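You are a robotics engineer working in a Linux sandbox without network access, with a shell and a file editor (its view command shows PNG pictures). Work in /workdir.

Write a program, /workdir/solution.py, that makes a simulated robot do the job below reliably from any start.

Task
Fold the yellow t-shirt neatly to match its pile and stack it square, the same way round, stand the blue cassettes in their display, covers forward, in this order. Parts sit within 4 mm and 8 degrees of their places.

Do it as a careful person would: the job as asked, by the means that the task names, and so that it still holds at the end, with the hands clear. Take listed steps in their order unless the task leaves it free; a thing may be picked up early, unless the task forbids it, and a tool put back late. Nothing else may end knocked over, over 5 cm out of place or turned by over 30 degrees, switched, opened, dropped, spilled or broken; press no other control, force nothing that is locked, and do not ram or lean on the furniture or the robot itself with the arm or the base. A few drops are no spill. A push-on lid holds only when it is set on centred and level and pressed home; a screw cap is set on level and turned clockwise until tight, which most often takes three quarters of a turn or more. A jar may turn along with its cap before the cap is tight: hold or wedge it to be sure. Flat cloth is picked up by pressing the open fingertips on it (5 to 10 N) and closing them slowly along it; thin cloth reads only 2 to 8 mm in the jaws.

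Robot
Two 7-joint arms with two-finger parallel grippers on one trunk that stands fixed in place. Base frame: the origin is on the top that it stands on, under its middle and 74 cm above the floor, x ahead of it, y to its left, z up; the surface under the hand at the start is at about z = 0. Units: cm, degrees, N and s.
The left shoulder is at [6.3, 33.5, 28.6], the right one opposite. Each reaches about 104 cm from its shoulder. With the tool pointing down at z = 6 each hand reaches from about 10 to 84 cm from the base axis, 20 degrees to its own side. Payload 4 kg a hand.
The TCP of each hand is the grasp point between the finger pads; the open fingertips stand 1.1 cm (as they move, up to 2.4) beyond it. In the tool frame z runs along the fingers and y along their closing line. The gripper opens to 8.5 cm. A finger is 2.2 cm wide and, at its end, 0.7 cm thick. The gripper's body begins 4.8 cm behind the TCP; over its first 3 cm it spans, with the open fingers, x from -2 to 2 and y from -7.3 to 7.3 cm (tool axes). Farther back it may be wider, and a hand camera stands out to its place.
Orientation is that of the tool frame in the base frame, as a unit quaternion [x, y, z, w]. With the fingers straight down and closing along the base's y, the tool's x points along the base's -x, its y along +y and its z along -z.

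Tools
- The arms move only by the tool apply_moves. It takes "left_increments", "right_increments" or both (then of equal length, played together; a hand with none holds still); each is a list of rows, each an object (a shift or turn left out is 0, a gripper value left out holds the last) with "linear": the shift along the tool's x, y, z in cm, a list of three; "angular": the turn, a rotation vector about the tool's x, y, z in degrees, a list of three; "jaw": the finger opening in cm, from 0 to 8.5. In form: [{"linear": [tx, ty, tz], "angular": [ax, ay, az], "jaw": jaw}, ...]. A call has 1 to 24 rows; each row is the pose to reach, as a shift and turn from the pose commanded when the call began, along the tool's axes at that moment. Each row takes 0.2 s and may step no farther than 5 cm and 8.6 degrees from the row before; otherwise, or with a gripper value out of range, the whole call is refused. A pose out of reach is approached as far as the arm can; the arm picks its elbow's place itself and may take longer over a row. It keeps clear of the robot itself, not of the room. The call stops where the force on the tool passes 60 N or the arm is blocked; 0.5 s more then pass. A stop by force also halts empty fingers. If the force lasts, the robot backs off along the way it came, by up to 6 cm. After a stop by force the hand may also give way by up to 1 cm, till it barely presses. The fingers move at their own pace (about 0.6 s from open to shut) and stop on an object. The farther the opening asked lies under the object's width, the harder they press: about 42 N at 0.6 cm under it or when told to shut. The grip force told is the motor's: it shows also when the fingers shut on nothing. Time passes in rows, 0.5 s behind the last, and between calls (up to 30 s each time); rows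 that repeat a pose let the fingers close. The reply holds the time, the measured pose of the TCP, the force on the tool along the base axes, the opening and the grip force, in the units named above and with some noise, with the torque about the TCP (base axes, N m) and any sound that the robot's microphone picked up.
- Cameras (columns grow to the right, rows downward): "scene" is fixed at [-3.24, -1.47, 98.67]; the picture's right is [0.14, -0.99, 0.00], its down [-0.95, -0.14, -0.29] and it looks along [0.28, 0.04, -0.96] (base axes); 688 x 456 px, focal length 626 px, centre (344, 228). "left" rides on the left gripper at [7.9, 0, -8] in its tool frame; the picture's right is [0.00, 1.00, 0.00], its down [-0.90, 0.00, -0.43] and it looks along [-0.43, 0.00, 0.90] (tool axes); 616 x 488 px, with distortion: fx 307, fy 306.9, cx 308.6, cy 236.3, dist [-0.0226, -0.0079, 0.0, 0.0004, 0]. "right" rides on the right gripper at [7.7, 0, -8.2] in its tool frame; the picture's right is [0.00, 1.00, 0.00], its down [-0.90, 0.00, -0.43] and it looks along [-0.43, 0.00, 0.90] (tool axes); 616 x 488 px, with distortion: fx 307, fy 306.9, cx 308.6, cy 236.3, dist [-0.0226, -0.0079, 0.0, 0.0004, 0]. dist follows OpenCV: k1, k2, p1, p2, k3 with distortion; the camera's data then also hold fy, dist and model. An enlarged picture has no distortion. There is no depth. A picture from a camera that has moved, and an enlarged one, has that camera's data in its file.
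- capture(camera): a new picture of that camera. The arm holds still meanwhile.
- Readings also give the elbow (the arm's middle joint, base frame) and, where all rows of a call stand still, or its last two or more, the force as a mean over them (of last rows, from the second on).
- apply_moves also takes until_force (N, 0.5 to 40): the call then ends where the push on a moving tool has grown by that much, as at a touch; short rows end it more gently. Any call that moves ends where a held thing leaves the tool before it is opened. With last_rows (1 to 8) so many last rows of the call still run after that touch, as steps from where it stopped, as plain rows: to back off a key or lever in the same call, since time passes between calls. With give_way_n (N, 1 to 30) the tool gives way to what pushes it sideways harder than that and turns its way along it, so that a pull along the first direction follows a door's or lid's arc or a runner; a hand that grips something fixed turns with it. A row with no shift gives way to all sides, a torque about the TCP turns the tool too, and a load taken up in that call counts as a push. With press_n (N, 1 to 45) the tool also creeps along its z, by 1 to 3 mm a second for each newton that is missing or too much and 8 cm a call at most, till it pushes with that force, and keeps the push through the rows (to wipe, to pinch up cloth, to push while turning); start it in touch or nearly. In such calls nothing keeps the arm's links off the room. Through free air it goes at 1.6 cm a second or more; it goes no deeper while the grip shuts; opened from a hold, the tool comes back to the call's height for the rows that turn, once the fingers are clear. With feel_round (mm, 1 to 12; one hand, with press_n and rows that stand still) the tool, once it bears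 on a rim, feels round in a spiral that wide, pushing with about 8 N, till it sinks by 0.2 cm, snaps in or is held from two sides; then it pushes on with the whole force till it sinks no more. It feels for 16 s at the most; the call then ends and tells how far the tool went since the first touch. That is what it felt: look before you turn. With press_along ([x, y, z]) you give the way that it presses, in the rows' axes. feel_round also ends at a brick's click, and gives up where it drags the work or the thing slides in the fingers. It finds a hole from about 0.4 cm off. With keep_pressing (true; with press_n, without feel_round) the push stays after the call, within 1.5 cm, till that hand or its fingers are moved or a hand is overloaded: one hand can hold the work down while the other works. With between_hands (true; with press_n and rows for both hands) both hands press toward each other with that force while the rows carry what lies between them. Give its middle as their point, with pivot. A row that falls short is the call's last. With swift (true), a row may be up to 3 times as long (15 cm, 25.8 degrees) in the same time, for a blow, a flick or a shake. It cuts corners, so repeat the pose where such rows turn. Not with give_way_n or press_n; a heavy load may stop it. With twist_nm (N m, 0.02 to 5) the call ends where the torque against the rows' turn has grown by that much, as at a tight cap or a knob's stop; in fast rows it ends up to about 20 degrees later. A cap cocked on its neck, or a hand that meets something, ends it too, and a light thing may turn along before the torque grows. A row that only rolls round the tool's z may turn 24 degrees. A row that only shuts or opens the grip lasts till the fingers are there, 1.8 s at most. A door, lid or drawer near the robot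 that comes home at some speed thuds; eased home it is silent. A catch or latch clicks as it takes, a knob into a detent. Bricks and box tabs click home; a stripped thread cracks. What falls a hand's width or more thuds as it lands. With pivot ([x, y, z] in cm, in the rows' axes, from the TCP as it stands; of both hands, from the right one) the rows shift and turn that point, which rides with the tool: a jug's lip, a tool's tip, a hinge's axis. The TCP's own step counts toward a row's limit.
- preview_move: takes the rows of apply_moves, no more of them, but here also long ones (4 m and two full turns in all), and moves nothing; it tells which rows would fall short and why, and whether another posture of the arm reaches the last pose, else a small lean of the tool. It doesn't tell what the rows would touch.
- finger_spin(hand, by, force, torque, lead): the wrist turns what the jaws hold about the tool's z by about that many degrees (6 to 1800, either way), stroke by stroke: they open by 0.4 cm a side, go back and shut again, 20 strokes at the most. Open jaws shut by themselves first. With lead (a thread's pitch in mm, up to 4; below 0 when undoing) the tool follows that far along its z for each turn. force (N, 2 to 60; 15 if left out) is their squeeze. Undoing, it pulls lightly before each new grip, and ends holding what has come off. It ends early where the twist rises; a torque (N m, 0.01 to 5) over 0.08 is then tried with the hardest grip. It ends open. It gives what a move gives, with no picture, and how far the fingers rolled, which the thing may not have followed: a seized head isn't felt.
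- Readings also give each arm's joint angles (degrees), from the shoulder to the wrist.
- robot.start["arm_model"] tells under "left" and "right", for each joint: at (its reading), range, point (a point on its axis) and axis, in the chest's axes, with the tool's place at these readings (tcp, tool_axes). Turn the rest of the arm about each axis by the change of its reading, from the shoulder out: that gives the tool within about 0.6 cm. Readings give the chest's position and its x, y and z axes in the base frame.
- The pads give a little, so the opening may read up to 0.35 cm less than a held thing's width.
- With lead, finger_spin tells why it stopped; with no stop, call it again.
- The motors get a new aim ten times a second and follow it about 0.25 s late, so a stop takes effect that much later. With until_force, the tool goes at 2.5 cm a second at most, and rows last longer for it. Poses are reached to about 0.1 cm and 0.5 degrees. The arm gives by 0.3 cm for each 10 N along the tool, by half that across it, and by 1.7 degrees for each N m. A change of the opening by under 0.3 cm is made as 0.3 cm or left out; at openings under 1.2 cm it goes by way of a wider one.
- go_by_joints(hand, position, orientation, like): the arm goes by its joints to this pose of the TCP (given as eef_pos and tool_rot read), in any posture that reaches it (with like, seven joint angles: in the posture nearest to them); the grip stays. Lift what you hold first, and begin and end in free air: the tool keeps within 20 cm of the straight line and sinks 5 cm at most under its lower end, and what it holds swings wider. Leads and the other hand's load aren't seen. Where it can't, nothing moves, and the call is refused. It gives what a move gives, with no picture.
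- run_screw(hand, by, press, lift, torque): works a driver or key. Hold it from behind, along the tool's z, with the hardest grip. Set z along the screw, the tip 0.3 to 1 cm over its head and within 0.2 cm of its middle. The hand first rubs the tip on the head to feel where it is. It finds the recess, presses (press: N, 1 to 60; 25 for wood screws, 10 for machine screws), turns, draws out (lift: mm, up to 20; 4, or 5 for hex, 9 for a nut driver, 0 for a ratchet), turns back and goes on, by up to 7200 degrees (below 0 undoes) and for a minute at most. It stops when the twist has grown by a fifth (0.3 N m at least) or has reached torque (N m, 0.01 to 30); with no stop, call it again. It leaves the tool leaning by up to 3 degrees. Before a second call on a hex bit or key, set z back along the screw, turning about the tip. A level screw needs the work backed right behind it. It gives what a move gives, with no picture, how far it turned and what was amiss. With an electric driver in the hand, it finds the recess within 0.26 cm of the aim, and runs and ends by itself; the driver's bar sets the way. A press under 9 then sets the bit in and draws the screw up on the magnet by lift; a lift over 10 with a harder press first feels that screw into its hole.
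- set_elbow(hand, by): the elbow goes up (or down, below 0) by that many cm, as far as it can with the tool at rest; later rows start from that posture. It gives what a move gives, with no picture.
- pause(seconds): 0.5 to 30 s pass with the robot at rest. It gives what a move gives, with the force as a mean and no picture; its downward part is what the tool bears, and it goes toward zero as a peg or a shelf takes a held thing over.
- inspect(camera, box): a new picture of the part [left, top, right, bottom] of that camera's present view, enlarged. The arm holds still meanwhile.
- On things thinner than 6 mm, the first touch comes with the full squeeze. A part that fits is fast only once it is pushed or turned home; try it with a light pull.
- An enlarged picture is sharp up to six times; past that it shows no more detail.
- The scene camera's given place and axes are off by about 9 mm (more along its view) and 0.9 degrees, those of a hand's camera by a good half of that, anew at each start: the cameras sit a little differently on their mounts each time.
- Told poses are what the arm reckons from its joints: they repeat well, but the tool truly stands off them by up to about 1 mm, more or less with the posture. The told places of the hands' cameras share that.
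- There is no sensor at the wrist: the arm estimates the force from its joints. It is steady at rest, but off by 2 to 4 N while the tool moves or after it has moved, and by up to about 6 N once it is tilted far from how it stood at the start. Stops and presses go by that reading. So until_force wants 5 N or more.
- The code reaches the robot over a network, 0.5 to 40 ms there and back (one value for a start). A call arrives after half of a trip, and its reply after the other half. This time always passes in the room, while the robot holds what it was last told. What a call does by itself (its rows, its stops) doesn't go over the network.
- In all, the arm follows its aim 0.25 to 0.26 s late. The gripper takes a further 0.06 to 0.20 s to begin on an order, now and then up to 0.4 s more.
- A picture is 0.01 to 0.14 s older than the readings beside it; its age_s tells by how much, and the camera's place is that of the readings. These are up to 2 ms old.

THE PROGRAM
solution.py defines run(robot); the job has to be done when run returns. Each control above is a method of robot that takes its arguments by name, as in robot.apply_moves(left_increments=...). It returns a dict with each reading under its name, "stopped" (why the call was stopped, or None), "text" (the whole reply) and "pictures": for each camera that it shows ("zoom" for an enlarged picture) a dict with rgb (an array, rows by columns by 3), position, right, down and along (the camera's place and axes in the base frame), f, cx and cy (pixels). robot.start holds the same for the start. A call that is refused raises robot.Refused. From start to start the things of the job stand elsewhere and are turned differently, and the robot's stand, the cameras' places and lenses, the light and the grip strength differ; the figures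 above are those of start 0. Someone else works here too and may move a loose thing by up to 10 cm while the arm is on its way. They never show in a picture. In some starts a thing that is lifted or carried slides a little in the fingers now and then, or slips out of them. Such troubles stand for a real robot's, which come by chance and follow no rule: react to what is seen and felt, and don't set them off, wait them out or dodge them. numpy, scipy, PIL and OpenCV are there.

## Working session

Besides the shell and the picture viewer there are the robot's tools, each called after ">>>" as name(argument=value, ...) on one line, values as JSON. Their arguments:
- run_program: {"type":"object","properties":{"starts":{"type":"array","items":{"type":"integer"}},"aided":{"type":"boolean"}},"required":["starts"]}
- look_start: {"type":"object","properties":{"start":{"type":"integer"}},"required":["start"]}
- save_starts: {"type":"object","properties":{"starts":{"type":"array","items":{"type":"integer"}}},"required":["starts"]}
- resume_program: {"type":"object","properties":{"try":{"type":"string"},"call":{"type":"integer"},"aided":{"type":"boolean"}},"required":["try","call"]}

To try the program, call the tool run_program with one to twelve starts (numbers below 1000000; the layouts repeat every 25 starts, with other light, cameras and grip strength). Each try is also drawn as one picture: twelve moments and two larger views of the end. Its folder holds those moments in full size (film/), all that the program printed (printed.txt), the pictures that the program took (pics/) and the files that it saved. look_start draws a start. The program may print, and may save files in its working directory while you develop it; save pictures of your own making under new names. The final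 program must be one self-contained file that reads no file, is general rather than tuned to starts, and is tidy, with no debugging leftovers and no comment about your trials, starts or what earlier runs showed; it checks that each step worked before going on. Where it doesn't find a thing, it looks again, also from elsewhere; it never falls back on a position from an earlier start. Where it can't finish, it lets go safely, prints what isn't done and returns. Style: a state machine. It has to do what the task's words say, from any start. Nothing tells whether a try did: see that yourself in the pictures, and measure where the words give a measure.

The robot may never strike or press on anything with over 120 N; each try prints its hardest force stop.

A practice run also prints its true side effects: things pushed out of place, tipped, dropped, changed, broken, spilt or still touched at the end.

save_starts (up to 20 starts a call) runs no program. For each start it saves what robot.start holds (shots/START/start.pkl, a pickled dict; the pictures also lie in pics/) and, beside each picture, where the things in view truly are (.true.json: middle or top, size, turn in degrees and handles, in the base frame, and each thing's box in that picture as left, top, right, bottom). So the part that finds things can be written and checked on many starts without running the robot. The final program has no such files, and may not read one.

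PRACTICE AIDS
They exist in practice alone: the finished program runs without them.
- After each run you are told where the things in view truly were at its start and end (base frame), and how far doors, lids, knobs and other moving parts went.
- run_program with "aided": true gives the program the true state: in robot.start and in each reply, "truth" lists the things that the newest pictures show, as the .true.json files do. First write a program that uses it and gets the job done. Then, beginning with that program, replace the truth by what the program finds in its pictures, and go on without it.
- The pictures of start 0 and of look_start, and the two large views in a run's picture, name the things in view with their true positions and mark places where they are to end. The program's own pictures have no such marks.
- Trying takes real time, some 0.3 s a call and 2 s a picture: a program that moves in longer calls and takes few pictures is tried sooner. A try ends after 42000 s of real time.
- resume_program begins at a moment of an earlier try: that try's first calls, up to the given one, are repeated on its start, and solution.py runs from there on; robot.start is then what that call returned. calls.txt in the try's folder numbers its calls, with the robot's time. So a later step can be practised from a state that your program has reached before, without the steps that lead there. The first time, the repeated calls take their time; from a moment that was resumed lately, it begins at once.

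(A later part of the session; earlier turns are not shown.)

>>> run_program(starts=[212,213,214,215,216,217,218,219,220,221,222,223])

```text
start 212: the program ran to its end; ended at 340 s after 154 calls; force stops 0; side effects: none; picture: runs/032_start212/film.png
truly, at the start (base frame, cm): yellow kids t-shirt middle [29.3, 20.9, 3.2], its own corners (two of the hem, then the upper outer ends) [[21.4, 20.5, 0.1], [28.6, 21.4, 0.1], [34.2, 11.1, 0.1], [23.8, 28.6, 0.1]], the middle of its top edge [37.7, 18.7, 0.5], 20% lying open; stepped cassette stand middle [24.5, -21.6, 4.4], turned 97.0 degrees; blue album cassette middle [42.2, -26.1, 4.4], turned -174.0 degrees; blue album cassette middle [41.6, -21.7, 4.4], turned -172.0 degrees; blue album cassette middle [41.1, -17.4, 4.4], turned -173.0 degrees; blue album cassette middle [40.6, -13.0, 4.4], turned -174.0 degrees; white tape board middle [31.6, -20.7, 0.5], turned 97.0 degrees
truly, at the end (base frame, cm): yellow kids t-shirt middle [30.2, 57.3, 6.5], its own corners (two of the hem, then the upper outer ends) [[23.1, 50.4, 6.0], [21.9, 57.8, 7.9], [28.1, 54.2, 6.5], [24.4, 55.4, 7.4]], the middle of its top edge [19.6, 54.2, 5.4], 28% lying open; stepped cassette stand middle [24.2, -21.5, 4.4], turned 97.0 degrees; blue album cassette middle [18.0, -22.3, 9.8], turned 97.0 degrees; blue album cassette middle [22.1, -21.8, 8.2], turned 96.0 degrees; blue album cassette middle [26.2, -21.4, 6.6], turned 97.0 degrees; blue album cassette middle [30.4, -20.8, 5.0], turned 96.0 degrees; pink polishing cloth middle [13.8, -53.6, 1.8], its own corners [[14.8, -64.8, 0.1], [13.1, -55.4, 0.1], [4.8, -47.8, 0.1], [23.6, -52.1, 0.1]], 32% lying open; white tape board middle [31.6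, -20.7, 0.5], turned 97.0 degrees
Done.

start 213: the program ran to its end; ended at 328 s after 159 calls; force stops 0; side effects: none; picture: runs/032_start213/film.png
truly, at the start (base frame, cm): yellow kids t-shirt middle [28.7, 19.1, 3.2], its own corners (two of the hem, then the upper outer ends) [[36.6, 19.5, 0.1], [29.4, 18.6, 0.1], [23.8, 28.9, 0.1], [34.2, 11.4, 0.1]], the middle of its top edge [20.3, 21.3, 0.5], 20% lying open; stepped cassette stand middle [22.4, -19.2, 4.4], turned 95.0 degrees; blue album cassette middle [39.9, -24.4, 4.4], turned -176.0 degrees; blue album cassette middle [39.5, -20.1, 4.4], turned -174.0 degrees; blue album cassette middle [39.2, -15.7, 4.4], turned -175.0 degrees; blue album cassette middle [38.8, -11.3, 4.4], turned -176.0 degrees; white tape board middle [29.6, -18.7, 0.5], turned 95.0 degrees; pink polishing cloth middle [13.8, -53.6, 1.8], its own corners [[14.8, -64.8, 0.1], [13.1, -55.4, 0.1], [4.8, -47.8, 0.1], [23.6, -52.1, 0.1]], 32% lying open
truly, at the end (base frame, cm): yellow kids t-shirt middle [30.5, 58.7, 6.5], its own corners (two of the hem, then the upper outer ends) [[19.5, 54.0, 6.1], [20.2, 63.2, 6.4], [26.2, 55.9, 6.4], [27.3, 61.4, 7.6]], the middle of its top edge [20.3, 59.4, 5.8], 26% lying open; stepped cassette stand middle [22.1, -19.1, 4.4], turned 94.0 degrees; blue album cassette middle [15.9, -19.7, 9.8], turned 95.0 degrees; blue album cassette middle [20.1, -19.4, 8.2], turned 94.0 degrees; blue album cassette middle [24.2, -19.1, 6.6], turned 94.0 degrees; blue album cassette middle [28.4, -18.7, 5.0], turned 94.0 degrees; pink polishing cloth middle [13.8, -53.6, 1.8], its own corners [[14.8, -64.8, 0.1], [13.1, -55.4, 0.1], [4.8, -47.8, 0.1], [23.6, -52.1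, 0.1]], 32% lying open; white tape board middle [29.6, -18.7, 0.5], turned 95.0 degrees
Done.

start 214: the program ran to its end; ended at 334 s after 154 calls; force stops 0; side effects: none; picture: runs/032_start214/film.png
truly, at the start (base frame, cm): yellow kids t-shirt middle [29.3, 20.9, 3.2], its own corners (two of the hem, then the upper outer ends) [[21.4, 20.5, 0.1], [28.6, 21.4, 0.1], [34.2, 11.1, 0.1], [23.8, 28.6, 0.1]], the middle of its top edge [37.7, 18.7, 0.5], 20% lying open; stepped cassette stand middle [24.6, -19.1, 4.4], turned 88.0 degrees; blue album cassette middle [41.4, -26.2, 4.4], turned 177.0 degrees; blue album cassette middle [41.5, -21.8, 4.4], turned 179.0 degrees; blue album cassette middle [41.6, -17.4, 4.4], turned 178.0 degrees; blue album cassette middle [41.8, -13.0, 4.4], turned 177.0 degrees; white tape board middle [31.8, -19.3, 0.5], turned 88.0 degrees; pink polishing cloth middle [13.8, -53.6, 1.8], its own corners [[14.8, -64.8, 0.1], [13.1, -55.4, 0.1], [4.8, -47.8, 0.1], [23.6, -52.1, 0.1]], 32% lying open
truly, at the end (base frame, cm): yellow kids t-shirt middle [33.8, 58.4, 6.5], its own corners (two of the hem, then the upper outer ends) [[26.9, 55.8, 7.4], [25.2, 62.1, 6.8], [30.8, 54.6, 7.6], [30.5, 62.6, 7.6]], the middle of its top edge [23.0, 59.2, 6.2], 25% lying open; stepped cassette stand middle [24.3, -19.0, 4.4], turned 89.0 degrees; blue album cassette middle [18.1, -19.0, 9.8], turned 89.0 degrees; blue album cassette middle [22.3, -19.1, 8.2], turned 88.0 degrees; blue album cassette middle [26.4, -19.2, 6.6], turned 89.0 degrees; blue album cassette middle [30.6, -19.3, 5.0], turned 88.0 degrees; pink polishing cloth middle [13.8, -53.6, 1.8], its own corners [[14.8, -64.8, 0.1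], [13.1, -55.4, 0.1], [4.8, -47.8, 0.1], [23.6, -52.1, 0.1]], 32% lying open; white tape board middle [31.8, -19.3, 0.5], turned 88.0 degrees
Done.

start 215: the program ran to its end; ended at 1668 s after 840 calls; force stops 1, the hardest at 66 N; side effects: none; picture: runs/032_start215/film.png
truly, at the start (base frame, cm): yellow kids t-shirt middle [28.7, 19.1, 3.2], its own corners (two of the hem, then the upper outer ends) [[36.6, 19.5, 0.1], [29.4, 18.6, 0.1], [23.8, 28.9, 0.1], [34.2, 11.4, 0.1]], the middle of its top edge [20.3, 21.3, 0.5], 20% lying open; stepped cassette stand middle [24.4, -21.9, 4.4], turned 98.0 degrees; blue album cassette middle [42.1, -26.2, 4.4], turned -173.0 degrees; blue album cassette middle [41.5, -21.9, 4.4], turned -171.0 degrees; blue album cassette middle [40.9, -17.5, 4.4], turned -172.0 degrees; blue album cassette middle [40.3, -13.2, 4.4], turned -173.0 degrees; white tape board middle [31.5, -21.0, 0.5], turned 98.0 degrees
truly, at the end (base frame, cm): yellow kids t-shirt middle [34.5, 56.4, 6.5], its own corners (two of the hem, then the upper outer ends) [[26.6, 52.7, 7.2], [22.2, 62.2, 6.3], [29.5, 52.4, 7.0], [30.7, 60.1, 7.0]], the middle of its top edge [24.0, 55.5, 5.9], 26% lying open; stepped cassette stand middle [24.0, -21.6, 4.4], turned 101.0 degrees; blue album cassette middle [36.7, 6.9, 3.5], turned -179.0 degrees; blue album cassette middle [36.5, 6.9, 10.5], turned 179.0 degrees; blue album cassette middle [26.0, -21.3, 6.6], turned 101.0 degrees; blue album cassette middle [30.2, -20.5, 5.0], turned 101.0 degrees; pink polishing cloth middle [13.8, -53.6, 1.8], its own corners [[14.8, -64.8, 0.1], [13.1, -55.4, 0.1], [4.9, -47.8, 0.1], [23.6, -52.1, 0.1]], 32% lying open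; white tape board middle [31.5, -21.0, 0.5], turned 98.0 degrees
stack_shirt: stopped in row 2 (left hand): the force on the tool passed its limit at 66 N (the readings are from after the stop) (hand on the other arm); the commanded pose is now the measured one
fold_second_side: a hand fell short of its goal
stack_shirt: a hand fell short of its goal
spread_shirt: a hand fell short of its goal
spread_shirt: a hand fell short of its goal
spread_shirt: a hand fell short of its goal
insert_cassette: the cassette does not go into its pocket
insert_cassette: the cassette does not go into its pocket
insert_cassette: the cassette does not go into its pocket
insert_cassette: the cassette does not go into its pocket
insert_cassette: the cassette does not go into its pocket
take_cassette: the cassette is no longer there
take_cassette: the cassette is no longer there
seek_fallen: a cassette is not to be seen
seek_fallen: a cassette is not to be seen
seek_fallen: a cassette is not to be seen
seek_fallen: a cassette is not to be seen
seek_fallen: a cassette is not to be seen
seek_fallen: a cassette is not to be seen
seek_fallen: a cassette is not to be seen
seek_fallen: a cassette is not to be seen
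seek_fallen: a cassette is not to be seen
seek_fallen: a cassette is not to be seen
seek_fallen: a cassette is not to be seen
seek_fallen: a cassette is not to be seen
seek_fallen: a cassette is not to be seen
seek_fallen: a cassette is not to be seen
seek_fallen: a cassette is not to be seen
Not done: the cassettes are not all in the display

start 216: the program ran to its end; ended at 314 s after 157 calls; force stops 0; side effects: none; picture: runs/032_start216/film.png
truly, at the start (base frame, cm): yellow kids t-shirt middle [29.3, 20.9, 3.2], its own corners (two of the hem, then the upper outer ends) [[21.4, 20.5, 0.1], [28.6, 21.4, 0.1], [34.2, 11.1, 0.1], [23.8, 28.6, 0.1]], the middle of its top edge [37.7, 18.7, 0.5], 20% lying open; stepped cassette stand middle [22.4, -23.2, 4.4], turned 99.0 degrees; blue album cassette middle [40.2, -27.1, 4.4], turned -172.0 degrees; blue album cassette middle [39.5, -22.8, 4.4], turned -170.0 degrees; blue album cassette middle [38.8, -18.4, 4.4], turned -171.0 degrees; blue album cassette middle [38.2, -14.1, 4.4], turned -172.0 degrees; white tape board middle [29.5, -22.1, 0.5], turned 99.0 degrees; pink polishing cloth middle [13.8, -53.6, 1.8], its own corners [[14.8, -64.8, 0.1], [13.1, -55.4, 0.1], [4.8, -47.8, 0.1], [23.6, -52.1, 0.1]], 32% lying open
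truly, at the end (base frame, cm): yellow kids t-shirt middle [34.1, 56.4, 6.6], its own corners (two of the hem, then the upper outer ends) [[24.1, 54.8, 5.7], [26.0, 61.8, 7.4], [29.9, 54.3, 5.8], [28.8, 61.1, 7.7]], the middle of its top edge [24.1, 60.0, 5.9], 26% lying open; stepped cassette stand middle [22.2, -23.0, 4.4], turned 99.0 degrees; blue album cassette middle [16.0, -24.0, 9.8], turned 99.0 degrees; blue album cassette middle [20.3, -23.4, 8.2], turned 98.0 degrees; blue album cassette middle [24.2, -22.8, 6.6], turned 99.0 degrees; blue album cassette middle [28.4, -22.2, 5.0], turned 98.0 degrees; pink polishing cloth middle [13.8, -53.6, 1.8], its own corners [[14.8, -64.8, 0.1], [13.1, -55.4, 0.1], [4.8, -47.8, 0.1], [23.6, -52.1, 0.1]], 32% lying open; white tape board middle [29.5, -22.1, 0.5], turned 99.0 degrees
Done.

start 217: the program ran to its end; ended at 1270 s after 435 calls; force stops 1, the hardest at 82 N; side effects: none; picture: runs/032_start217/film.png
truly, at the start (base frame, cm): yellow kids t-shirt middle [28.7, 19.1, 3.2], its own corners (two of the hem, then the upper outer ends) [[36.6, 19.5, 0.1], [29.4, 18.6, 0.1], [23.8, 28.9, 0.1], [34.2, 11.4, 0.1]], the middle of its top edge [20.3, 21.3, 0.5], 20% lying open; stepped cassette stand middle [22.4, -20.7, 4.4], turned 91.0 degrees; blue album cassette middle [39.4, -27.1, 4.4], turned 180.0 degrees; blue album cassette middle [39.4, -22.7, 4.4], turned -178.0 degrees; blue album cassette middle [39.3, -18.3, 4.4], turned -179.0 degrees; blue album cassette middle [39.3, -13.9, 4.4], turned 180.0 degrees; white tape board middle [29.6, -20.6, 0.5], turned 91.0 degrees
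truly, at the end (base frame, cm): yellow kids t-shirt middle [34.8, 24.6, 0.6], its own corners (two of the hem, then the upper outer ends) [[44.2, 1.9, 0.6], [18.5, 10.7, 0.2], [26.6, 38.6, 0.8], [52.7, 25.8, -6.9]], the middle of its top edge [33.0, 25.8, 0.6], 64% lying open; stepped cassette stand middle [22.4, -20.7, 4.4], turned 91.0 degrees; blue album cassette middle [39.4, -27.1, 4.4], turned 180.0 degrees; blue album cassette middle [39.4, -22.7, 4.4], turned -178.0 degrees; blue album cassette middle [39.3, -18.3, 4.4], turned -179.0 degrees; blue album cassette middle [39.3, -13.9, 4.4], turned 180.0 degrees; pink polishing cloth middle [13.8, -53.6, 1.8], its own corners [[14.8, -64.8, 0.1], [13.1, -55.4, 0.1], [4.8, -47.8, 0.1], [23.6, -52.1, 0.1]], 32% lying open; white tape board middle [29.6, -20.6, 0.5], turned 91.0 degrees
spread_shirt: a hand fell short of its goal
open_shirt: stopped in row 19 (left hand): the force on the tool passed its limit at 82 N (the readings are from after the stop); the commanded pose is now the measured one
stack_shirt: a hand fell short of its goal
Not done: the t-shirt is not stacked; the cassettes are not all in the display

start 218: the program ran to its end; ended at 331 s after 158 calls; force stops 0; side effects: none; picture: runs/032_start218/film.png
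truly, at the start (base frame, cm): yellow kids t-shirt middle [28.7, 19.1, 3.2], its own corners (two of the hem, then the upper outer ends) [[36.6, 19.5, 0.1], [29.4, 18.6, 0.1], [23.8, 28.9, 0.1], [34.2, 11.4, 0.1]], the middle of its top edge [20.3, 21.3, 0.5], 20% lying open; stepped cassette stand middle [23.3, -21.4, 4.4], turned 95.0 degrees; blue album cassette middle [40.8, -26.4, 4.4], turned -176.0 degrees; blue album cassette middle [40.4, -22.0, 4.4], turned -174.0 degrees; blue album cassette middle [40.0, -17.7, 4.4], turned -175.0 degrees; blue album cassette middle [39.7, -13.3, 4.4], turned -176.0 degrees; white tape board middle [30.5, -20.7, 0.5], turned 95.0 degrees
truly, at the end (base frame, cm): yellow kids t-shirt middle [22.7, 56.9, 6.4], its own corners (two of the hem, then the upper outer ends) [[12.9, 49.5, 6.2], [12.7, 58.8, 6.8], [18.9, 54.8, 5.7], [17.7, 59.8, 6.9]], the middle of its top edge [12.5, 54.7, 5.8], 27% lying open; stepped cassette stand middle [23.3, -21.3, 4.4], turned 95.0 degrees; blue album cassette middle [17.1, -22.0, 9.8], turned 95.0 degrees; blue album cassette middle [21.3, -21.6, 8.2], turned 95.0 degrees; blue album cassette middle [25.4, -21.3, 6.6], turned 95.0 degrees; blue album cassette middle [29.7, -20.8, 5.0], turned 95.0 degrees; pink polishing cloth middle [13.8, -53.6, 1.8], its own corners [[14.8, -64.8, 0.1], [13.1, -55.4, 0.1], [4.8, -47.8, 0.1], [23.6, -52.1, 0.1]], 32% lying open; white tape board middle [30.5, -20.7, 0.5], turned 95.0 degrees
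Done.

start 219: the program ran to its end; ended at 1086 s after 410 calls; force stops 1, the hardest at 72 N; side effects: none; picture: runs/032_start219/film.png
truly, at the start (base frame, cm): yellow kids t-shirt middle [29.3, 20.9, 3.2], its own corners (two of the hem, then the upper outer ends) [[21.4, 20.5, 0.1], [28.6, 21.4, 0.1], [34.2, 11.1, 0.1], [23.8, 28.6, 0.1]], the middle of its top edge [37.7, 18.7, 0.5], 20% lying open; stepped cassette stand middle [24.7, -18.9, 4.4], turned 92.0 degrees; blue album cassette middle [41.9, -24.8, 4.4], turned -179.0 degrees; blue album cassette middle [41.7, -20.4, 4.4], turned -177.0 degrees; blue album cassette middle [41.6, -16.0, 4.4], turned -178.0 degrees; blue album cassette middle [41.4, -11.6, 4.4], turned -179.0 degrees; white tape board middle [31.8, -18.6, 0.5], turned 92.0 degrees
truly, at the end (base frame, cm): yellow kids t-shirt middle [23.2, 58.4, 6.6], its own corners (two of the hem, then the upper outer ends) [[13.5, 54.3, 5.9], [13.8, 59.4, 7.3], [20.8, 56.9, 6.5], [19.7, 60.2, 7.1]], the middle of its top edge [12.7, 56.5, 5.9], 26% lying open; stepped cassette stand middle [24.7, -18.5, 4.4], turned 92.0 degrees; blue album cassette middle [18.5, -18.8, 9.8], turned 92.0 degrees; blue album cassette middle [22.6, -18.7, 8.2], turned 92.0 degrees; blue album cassette middle [26.7, -18.6, 6.6], turned 92.0 degrees; blue album cassette middle [30.9, -18.5, 5.0], turned 92.0 degrees; pink polishing cloth middle [13.8, -53.6, 1.8], its own corners [[14.8, -64.8, 0.1], [13.1, -55.4, 0.1], [4.9, -47.8, 0.1], [23.6, -52.1, 0.1]], 32% lying open; white tape board middle [31.8, -18.6, 0.5], turned 92.0 degrees
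stack_shirt: stopped in row 3 (left hand): the force on the tool passed its limit at 72 N (the readings are from after the stop) (hand on the other arm); the commanded pose is now the measured one
spread_shirt: a hand fell short of its goal
spread_shirt: a hand fell short of its goal
spread_shirt: a hand fell short of its goal
stretch_shirt: a hand does not hold the cloth
stretch_shirt: stopped in row 7 (left hand): the held thing left the tool; the commanded pose is now the measured one
Done.

start 220: the program ran to its end; ended at 308 s after 157 calls; force stops 0; side effects: none; picture: runs/032_start220/film.png
truly, at the start (base frame, cm): yellow kids t-shirt middle [29.3, 20.9, 3.2], its own corners (two of the hem, then the upper outer ends) [[21.4, 20.5, 0.1], [28.6, 21.4, 0.1], [34.2, 11.1, 0.1], [23.8, 28.6, 0.1]], the middle of its top edge [37.7, 18.7, 0.5], 20% lying open; stepped cassette stand middle [22.6, -18.9, 4.4], turned 84.0 degrees; blue album cassette middle [38.9, -27.1, 4.4], turned 173.0 degrees; blue album cassette middle [39.3, -22.7, 4.4], turned 175.0 degrees; blue album cassette middle [39.7, -18.3, 4.4], turned 174.0 degrees; blue album cassette middle [40.1, -13.9, 4.4], turned 173.0 degrees
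truly, at the end (base frame, cm): yellow kids t-shirt middle [33.7, 51.2, 6.6], its own corners (two of the hem, then the upper outer ends) [[22.5, 48.6, 6.5], [24.9, 52.4, 7.1], [29.8, 50.9, 7.0], [28.1, 54.7, 7.9]], the middle of its top edge [23.0, 52.5, 5.9], 26% lying open; stepped cassette stand middle [22.4, -18.8, 4.4], turned 84.0 degrees; blue album cassette middle [16.2, -18.2, 9.8], turned 84.0 degrees; blue album cassette middle [20.4, -18.7, 8.2], turned 84.0 degrees; blue album cassette middle [24.5, -19.1, 6.6], turned 84.0 degrees; blue album cassette middle [28.8, -19.6, 5.0], turned 84.0 degrees; pink polishing cloth middle [13.8, -53.6, 1.8], its own corners [[14.8, -64.8, 0.1], [13.1, -55.4, 0.1], [4.9, -47.8, 0.1], [23.6, -52.1, 0.1]], 32% lying open; white tape board middle [29.8, -19.6, 0.5], turned 84.0 degrees
Done.

start 221: the program ran to its end; ended at 360 s after 172 calls; force stops 0; side effects: none; picture: runs/032_start221/film.png
truly, at the start (base frame, cm): yellow kids t-shirt middle [29.3, 20.9, 3.2], its own corners (two of the hem, then the upper outer ends) [[21.4, 20.5, 0.1], [28.6, 21.4, 0.1], [34.2, 11.1, 0.1], [23.8, 28.6, 0.1]], the middle of its top edge [37.7, 18.7, 0.5], 20% lying open; stepped cassette stand middle [22.4, -22.2, 4.4], turned 97.0 degrees; blue album cassette middle [40.1, -26.8, 4.4], turned -174.0 degrees; blue album cassette middle [39.6, -22.4, 4.4], turned -172.0 degrees; blue album cassette middle [39.1, -18.0, 4.4], turned -173.0 degrees; blue album cassette middle [38.5, -13.7, 4.4], turned -174.0 degrees; white tape board middle [29.6, -21.4, 0.5], turned 97.0 degrees
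truly, at the end (base frame, cm): stepped cassette stand middle [22.1, -21.8, 4.4], turned 97.0 degrees; blue album cassette middle [15.9, -22.7, 9.8], turned 97.0 degrees; blue album cassette middle [20.2, -22.2, 8.2], turned 97.0 degrees; blue album cassette middle [24.2, -21.7, 6.6], turned 97.0 degrees; blue album cassette middle [28.4, -21.2, 5.0], turned 97.0 degrees; pink polishing cloth middle [13.8, -53.6, 1.8], its own corners [[14.8, -64.8, 0.1], [13.1, -55.4, 0.1], [4.8, -47.8, 0.1], [23.6, -52.1, 0.1]], 32% lying open; white tape board middle [29.6, -21.4, 0.5], turned 97.0 degrees
insert_cassette: stopped in row 4 (left hand): the held thing left the tool; the commanded pose is now the measured one
Done.

start 222: the program ran to its end; ended at 345 s after 170 calls; force stops 0; side effects: none; picture: runs/032_start222/film.png
truly, at the start (base frame, cm): yellow kids t-shirt middle [29.3, 20.9, 3.2], its own corners (two of the hem, then the upper outer ends) [[21.4, 20.5, 0.1], [28.6, 21.4, 0.1], [34.2, 11.1, 0.1], [23.8, 28.6, 0.1]], the middle of its top edge [37.7, 18.7, 0.5], 20% lying open; stepped cassette stand middle [22.8, -19.5, 4.4], turned 88.0 degrees; blue album cassette middle [39.5, -26.7, 4.4], turned 177.0 degrees; blue album cassette middle [39.7, -22.3, 4.4], turned 179.0 degrees; blue album cassette middle [39.8, -17.9, 4.4], turned 178.0 degrees; blue album cassette middle [39.9, -13.5, 4.4], turned 177.0 degrees; white tape board middle [30.0, -19.8, 0.5], turned 88.0 degrees
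truly, at the end (base frame, cm): yellow kids t-shirt middle [24.0, 55.5, 6.4], its own corners (two of the hem, then the upper outer ends) [[14.0, 48.4, 6.4], [15.3, 58.3, 7.4], [21.3, 52.4, 5.8], [18.5, 55.2, 7.1]], the middle of its top edge [12.7, 56.2, 5.3], 28% lying open; stepped cassette stand middle [22.3, -19.4, 4.4], turned 89.0 degrees; blue album cassette middle [16.0, -19.3, 9.8], turned 89.0 degrees; blue album cassette middle [20.2, -19.4, 8.2], turned 89.0 degrees; blue album cassette middle [24.3, -19.5, 6.6], turned 89.0 degrees; blue album cassette middle [28.5, -19.6, 5.0], turned 89.0 degrees; pink polishing cloth middle [13.8, -53.6, 1.8], its own corners [[14.8, -64.8, 0.1], [13.1, -55.4, 0.1], [4.8, -47.8, 0.1], [23.6, -52.1, 0.1]], 32% lying open; white tape board middle [29.9, -19.8, 0.5], turned 88.0 degrees
Done.

start 223: the program ran to its end; ended at 366 s after 168 calls; force stops 0; side effects: none; picture: runs/032_start223/film.png
truly, at the start (base frame, cm): yellow kids t-shirt middle [28.7, 19.1, 3.2], its own corners (two of the hem, then the upper outer ends) [[36.6, 19.5, 0.1], [29.4, 18.6, 0.1], [23.8, 28.9, 0.1], [34.2, 11.4, 0.1]], the middle of its top edge [20.3, 21.3, 0.5], 20% lying open; stepped cassette stand middle [20.9, -19.9, 4.4], turned 88.0 degrees; blue album cassette middle [37.6, -27.1, 4.4], turned 177.0 degrees; blue album cassette middle [37.8, -22.7, 4.4], turned 179.0 degrees; blue album cassette middle [37.9, -18.3, 4.4], turned 178.0 degrees; blue album cassette middle [38.1, -13.9, 4.4], turned 177.0 degrees
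truly, at the end (base frame, cm): yellow kids t-shirt middle [34.1, 54.3, 6.2], its own corners (two of the hem, then the upper outer ends) [[24.3, 51.6, 6.0], [23.5, 60.8, 5.7], [28.4, 50.7, 6.2], [28.9, 58.6, 6.4]], the middle of its top edge [24.0, 55.4, 5.6], 27% lying open; stepped cassette stand middle [20.8, -19.7, 4.4], turned 88.0 degrees; blue album cassette middle [14.5, -19.5, 9.8], turned 88.0 degrees; blue album cassette middle [18.7, -19.7, 8.2], turned 88.0 degrees; blue album cassette middle [22.8, -19.8, 6.6], turned 88.0 degrees; blue album cassette middle [27.0, -19.9, 5.0], turned 88.0 degrees; pink polishing cloth middle [13.8, -53.6, 1.8], its own corners [[14.8, -64.8, 0.1], [13.1, -55.4, 0.1], [4.9, -47.8, 0.1], [23.6, -52.1, 0.1]], 32% lying open; white tape board middle [28.1, -20.1, 0.5], turned 88.0 degrees
Done.
```

```bash
cd /workdir; cp runs/031_start200/solution.py solution.py; cmp solution.py dev/final_031.py && echo restored; cp dev/job0_031.py dev/job0.py; cp dev/job1_031.py dev/job1.py; cd dev; timeout 100 python3 t54.py 032 212 213 214 215 216 218 219 220 221 222 223; python3 -c "
import cv2,numpy as np
a=[cv2.imread(f'/workdir/runs/032_start{s}/film.png') for s in (215,217)]
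cv2.imwrite('v0.png',cv2.resize(np.hstack(a),None,fx=0.7,fy=0.7,interpolation=cv2.INTER_AREA))"
```

```text
restored
212 views 3 pile 18.6 x 22.5 stack [-12.   10.9 -10.5  10.7] beyond [ 0.7 -0.4  1.2  1.4] print [-6.6 -0.7]
213 views 3 pile 18.4 x 22.6 stack [-11.7  11.   -9.3  10. ] beyond [ 0.4 -0.3  0.1  0.8] print [-8.4 -0.8]
214 views 4 pile 18.4 x 22.4 stack [-11.3  11.1 -10.    9. ] beyond [ 0.1 -0.1  0.8 -0.1] print [-7.3  0.3]
215 views 6 pile 18.4 x 22.5 stack [-11.2  11.6  -9.6  10. ] beyond [-0.1  0.4  0.4  0.9] print [-8.2 -0.1]
216 views 4 pile 18.5 x 22.5 stack [-11.5  10.6 -10.    9.3] beyond [ 0.2 -0.6  0.8  0.1] print [-6.9 -0.5]
218 views 4 pile 18.4 x 22.5 stack [-11.1  12.2 -10.   10. ] beyond [-0.2  0.9  0.8  0.8] print [-7.5 -0.1]
219 views 5 pile 18.5 x 22.6 stack [-10.9  12.   -9.4   9.1] beyond [-0.4  0.7  0.1 -0.1] print [-6.7  0. ]
220 views 4 pile 18.4 x 22.4 stack [-11.   11.7  -9.3  10.3] beyond [-0.2  0.5  0.1  1.2] print [-7.8 -0.8]
221 views 4 pile 18.5 x 22.6 stack [-11.2  11.9 -10.3  10.4] beyond [-0.1  0.6  1.1  1.2] print [-8.1 -0.8]
222 views 4 pile 18.4 x 22.5 stack [-10.7  11.9 -10.5  10.3] beyond [-0.6  0.6  1.3  1.2] print [-7.6 -0.8]
223 views 4 pile 18.4 x 22.5 stack [-11.6  11.3 -10.2  10.4] beyond [0.3 0.1 1.  1.1] print [-7.8 -0.8]
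```

View /workdir/dev/v.png

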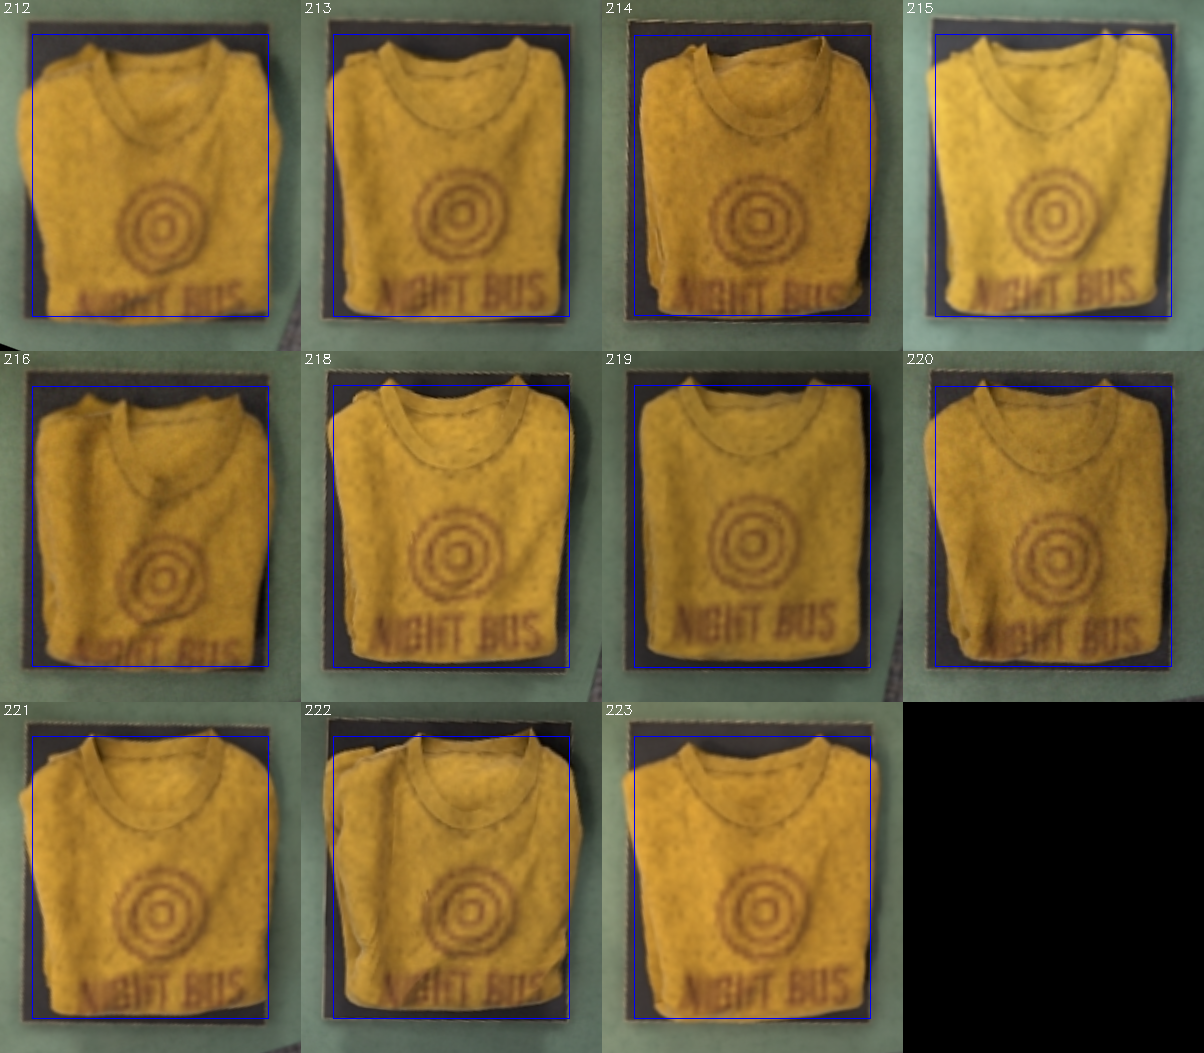

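View /workdir/dev/v0.png

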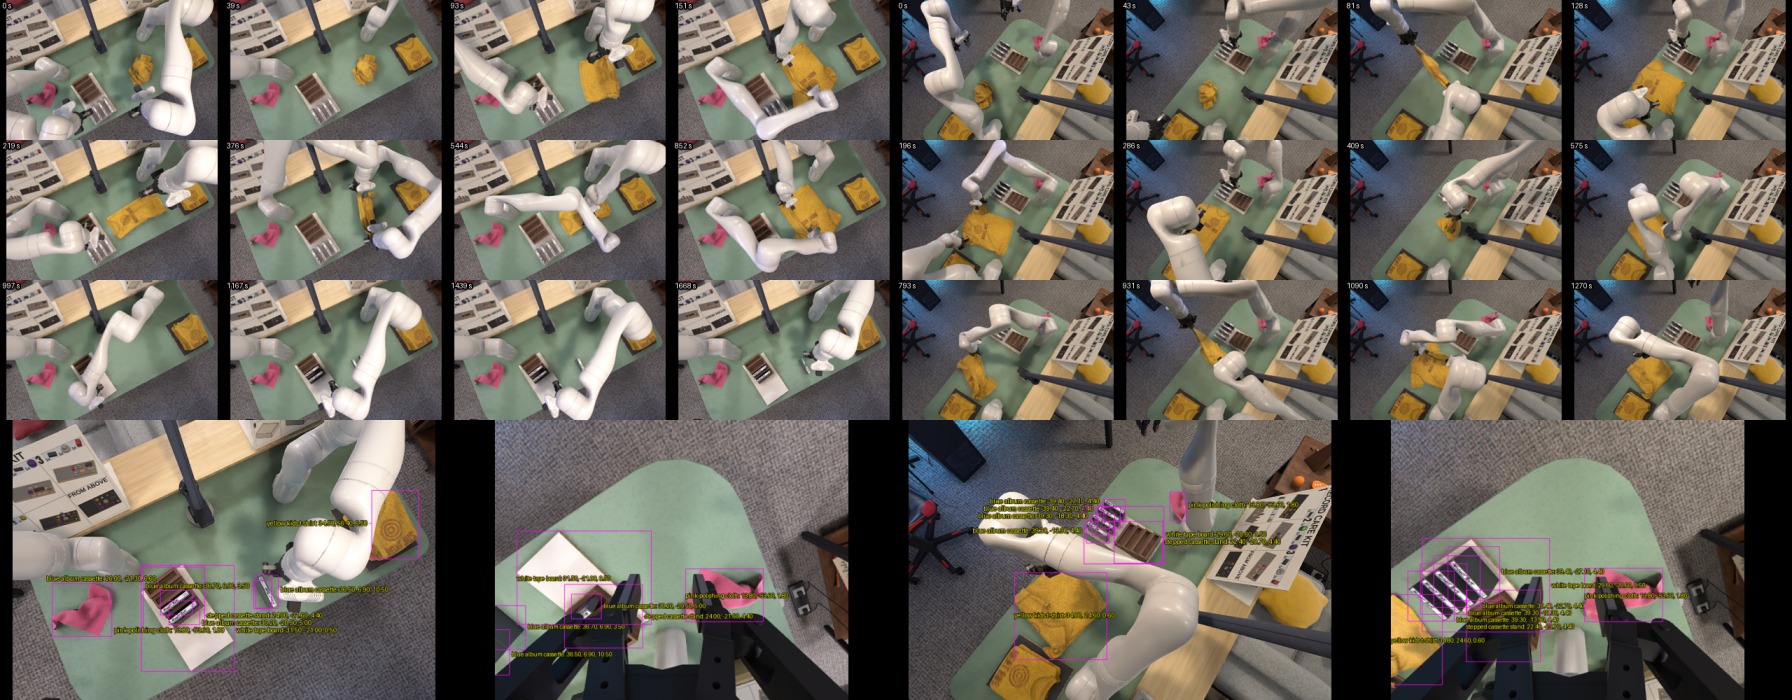

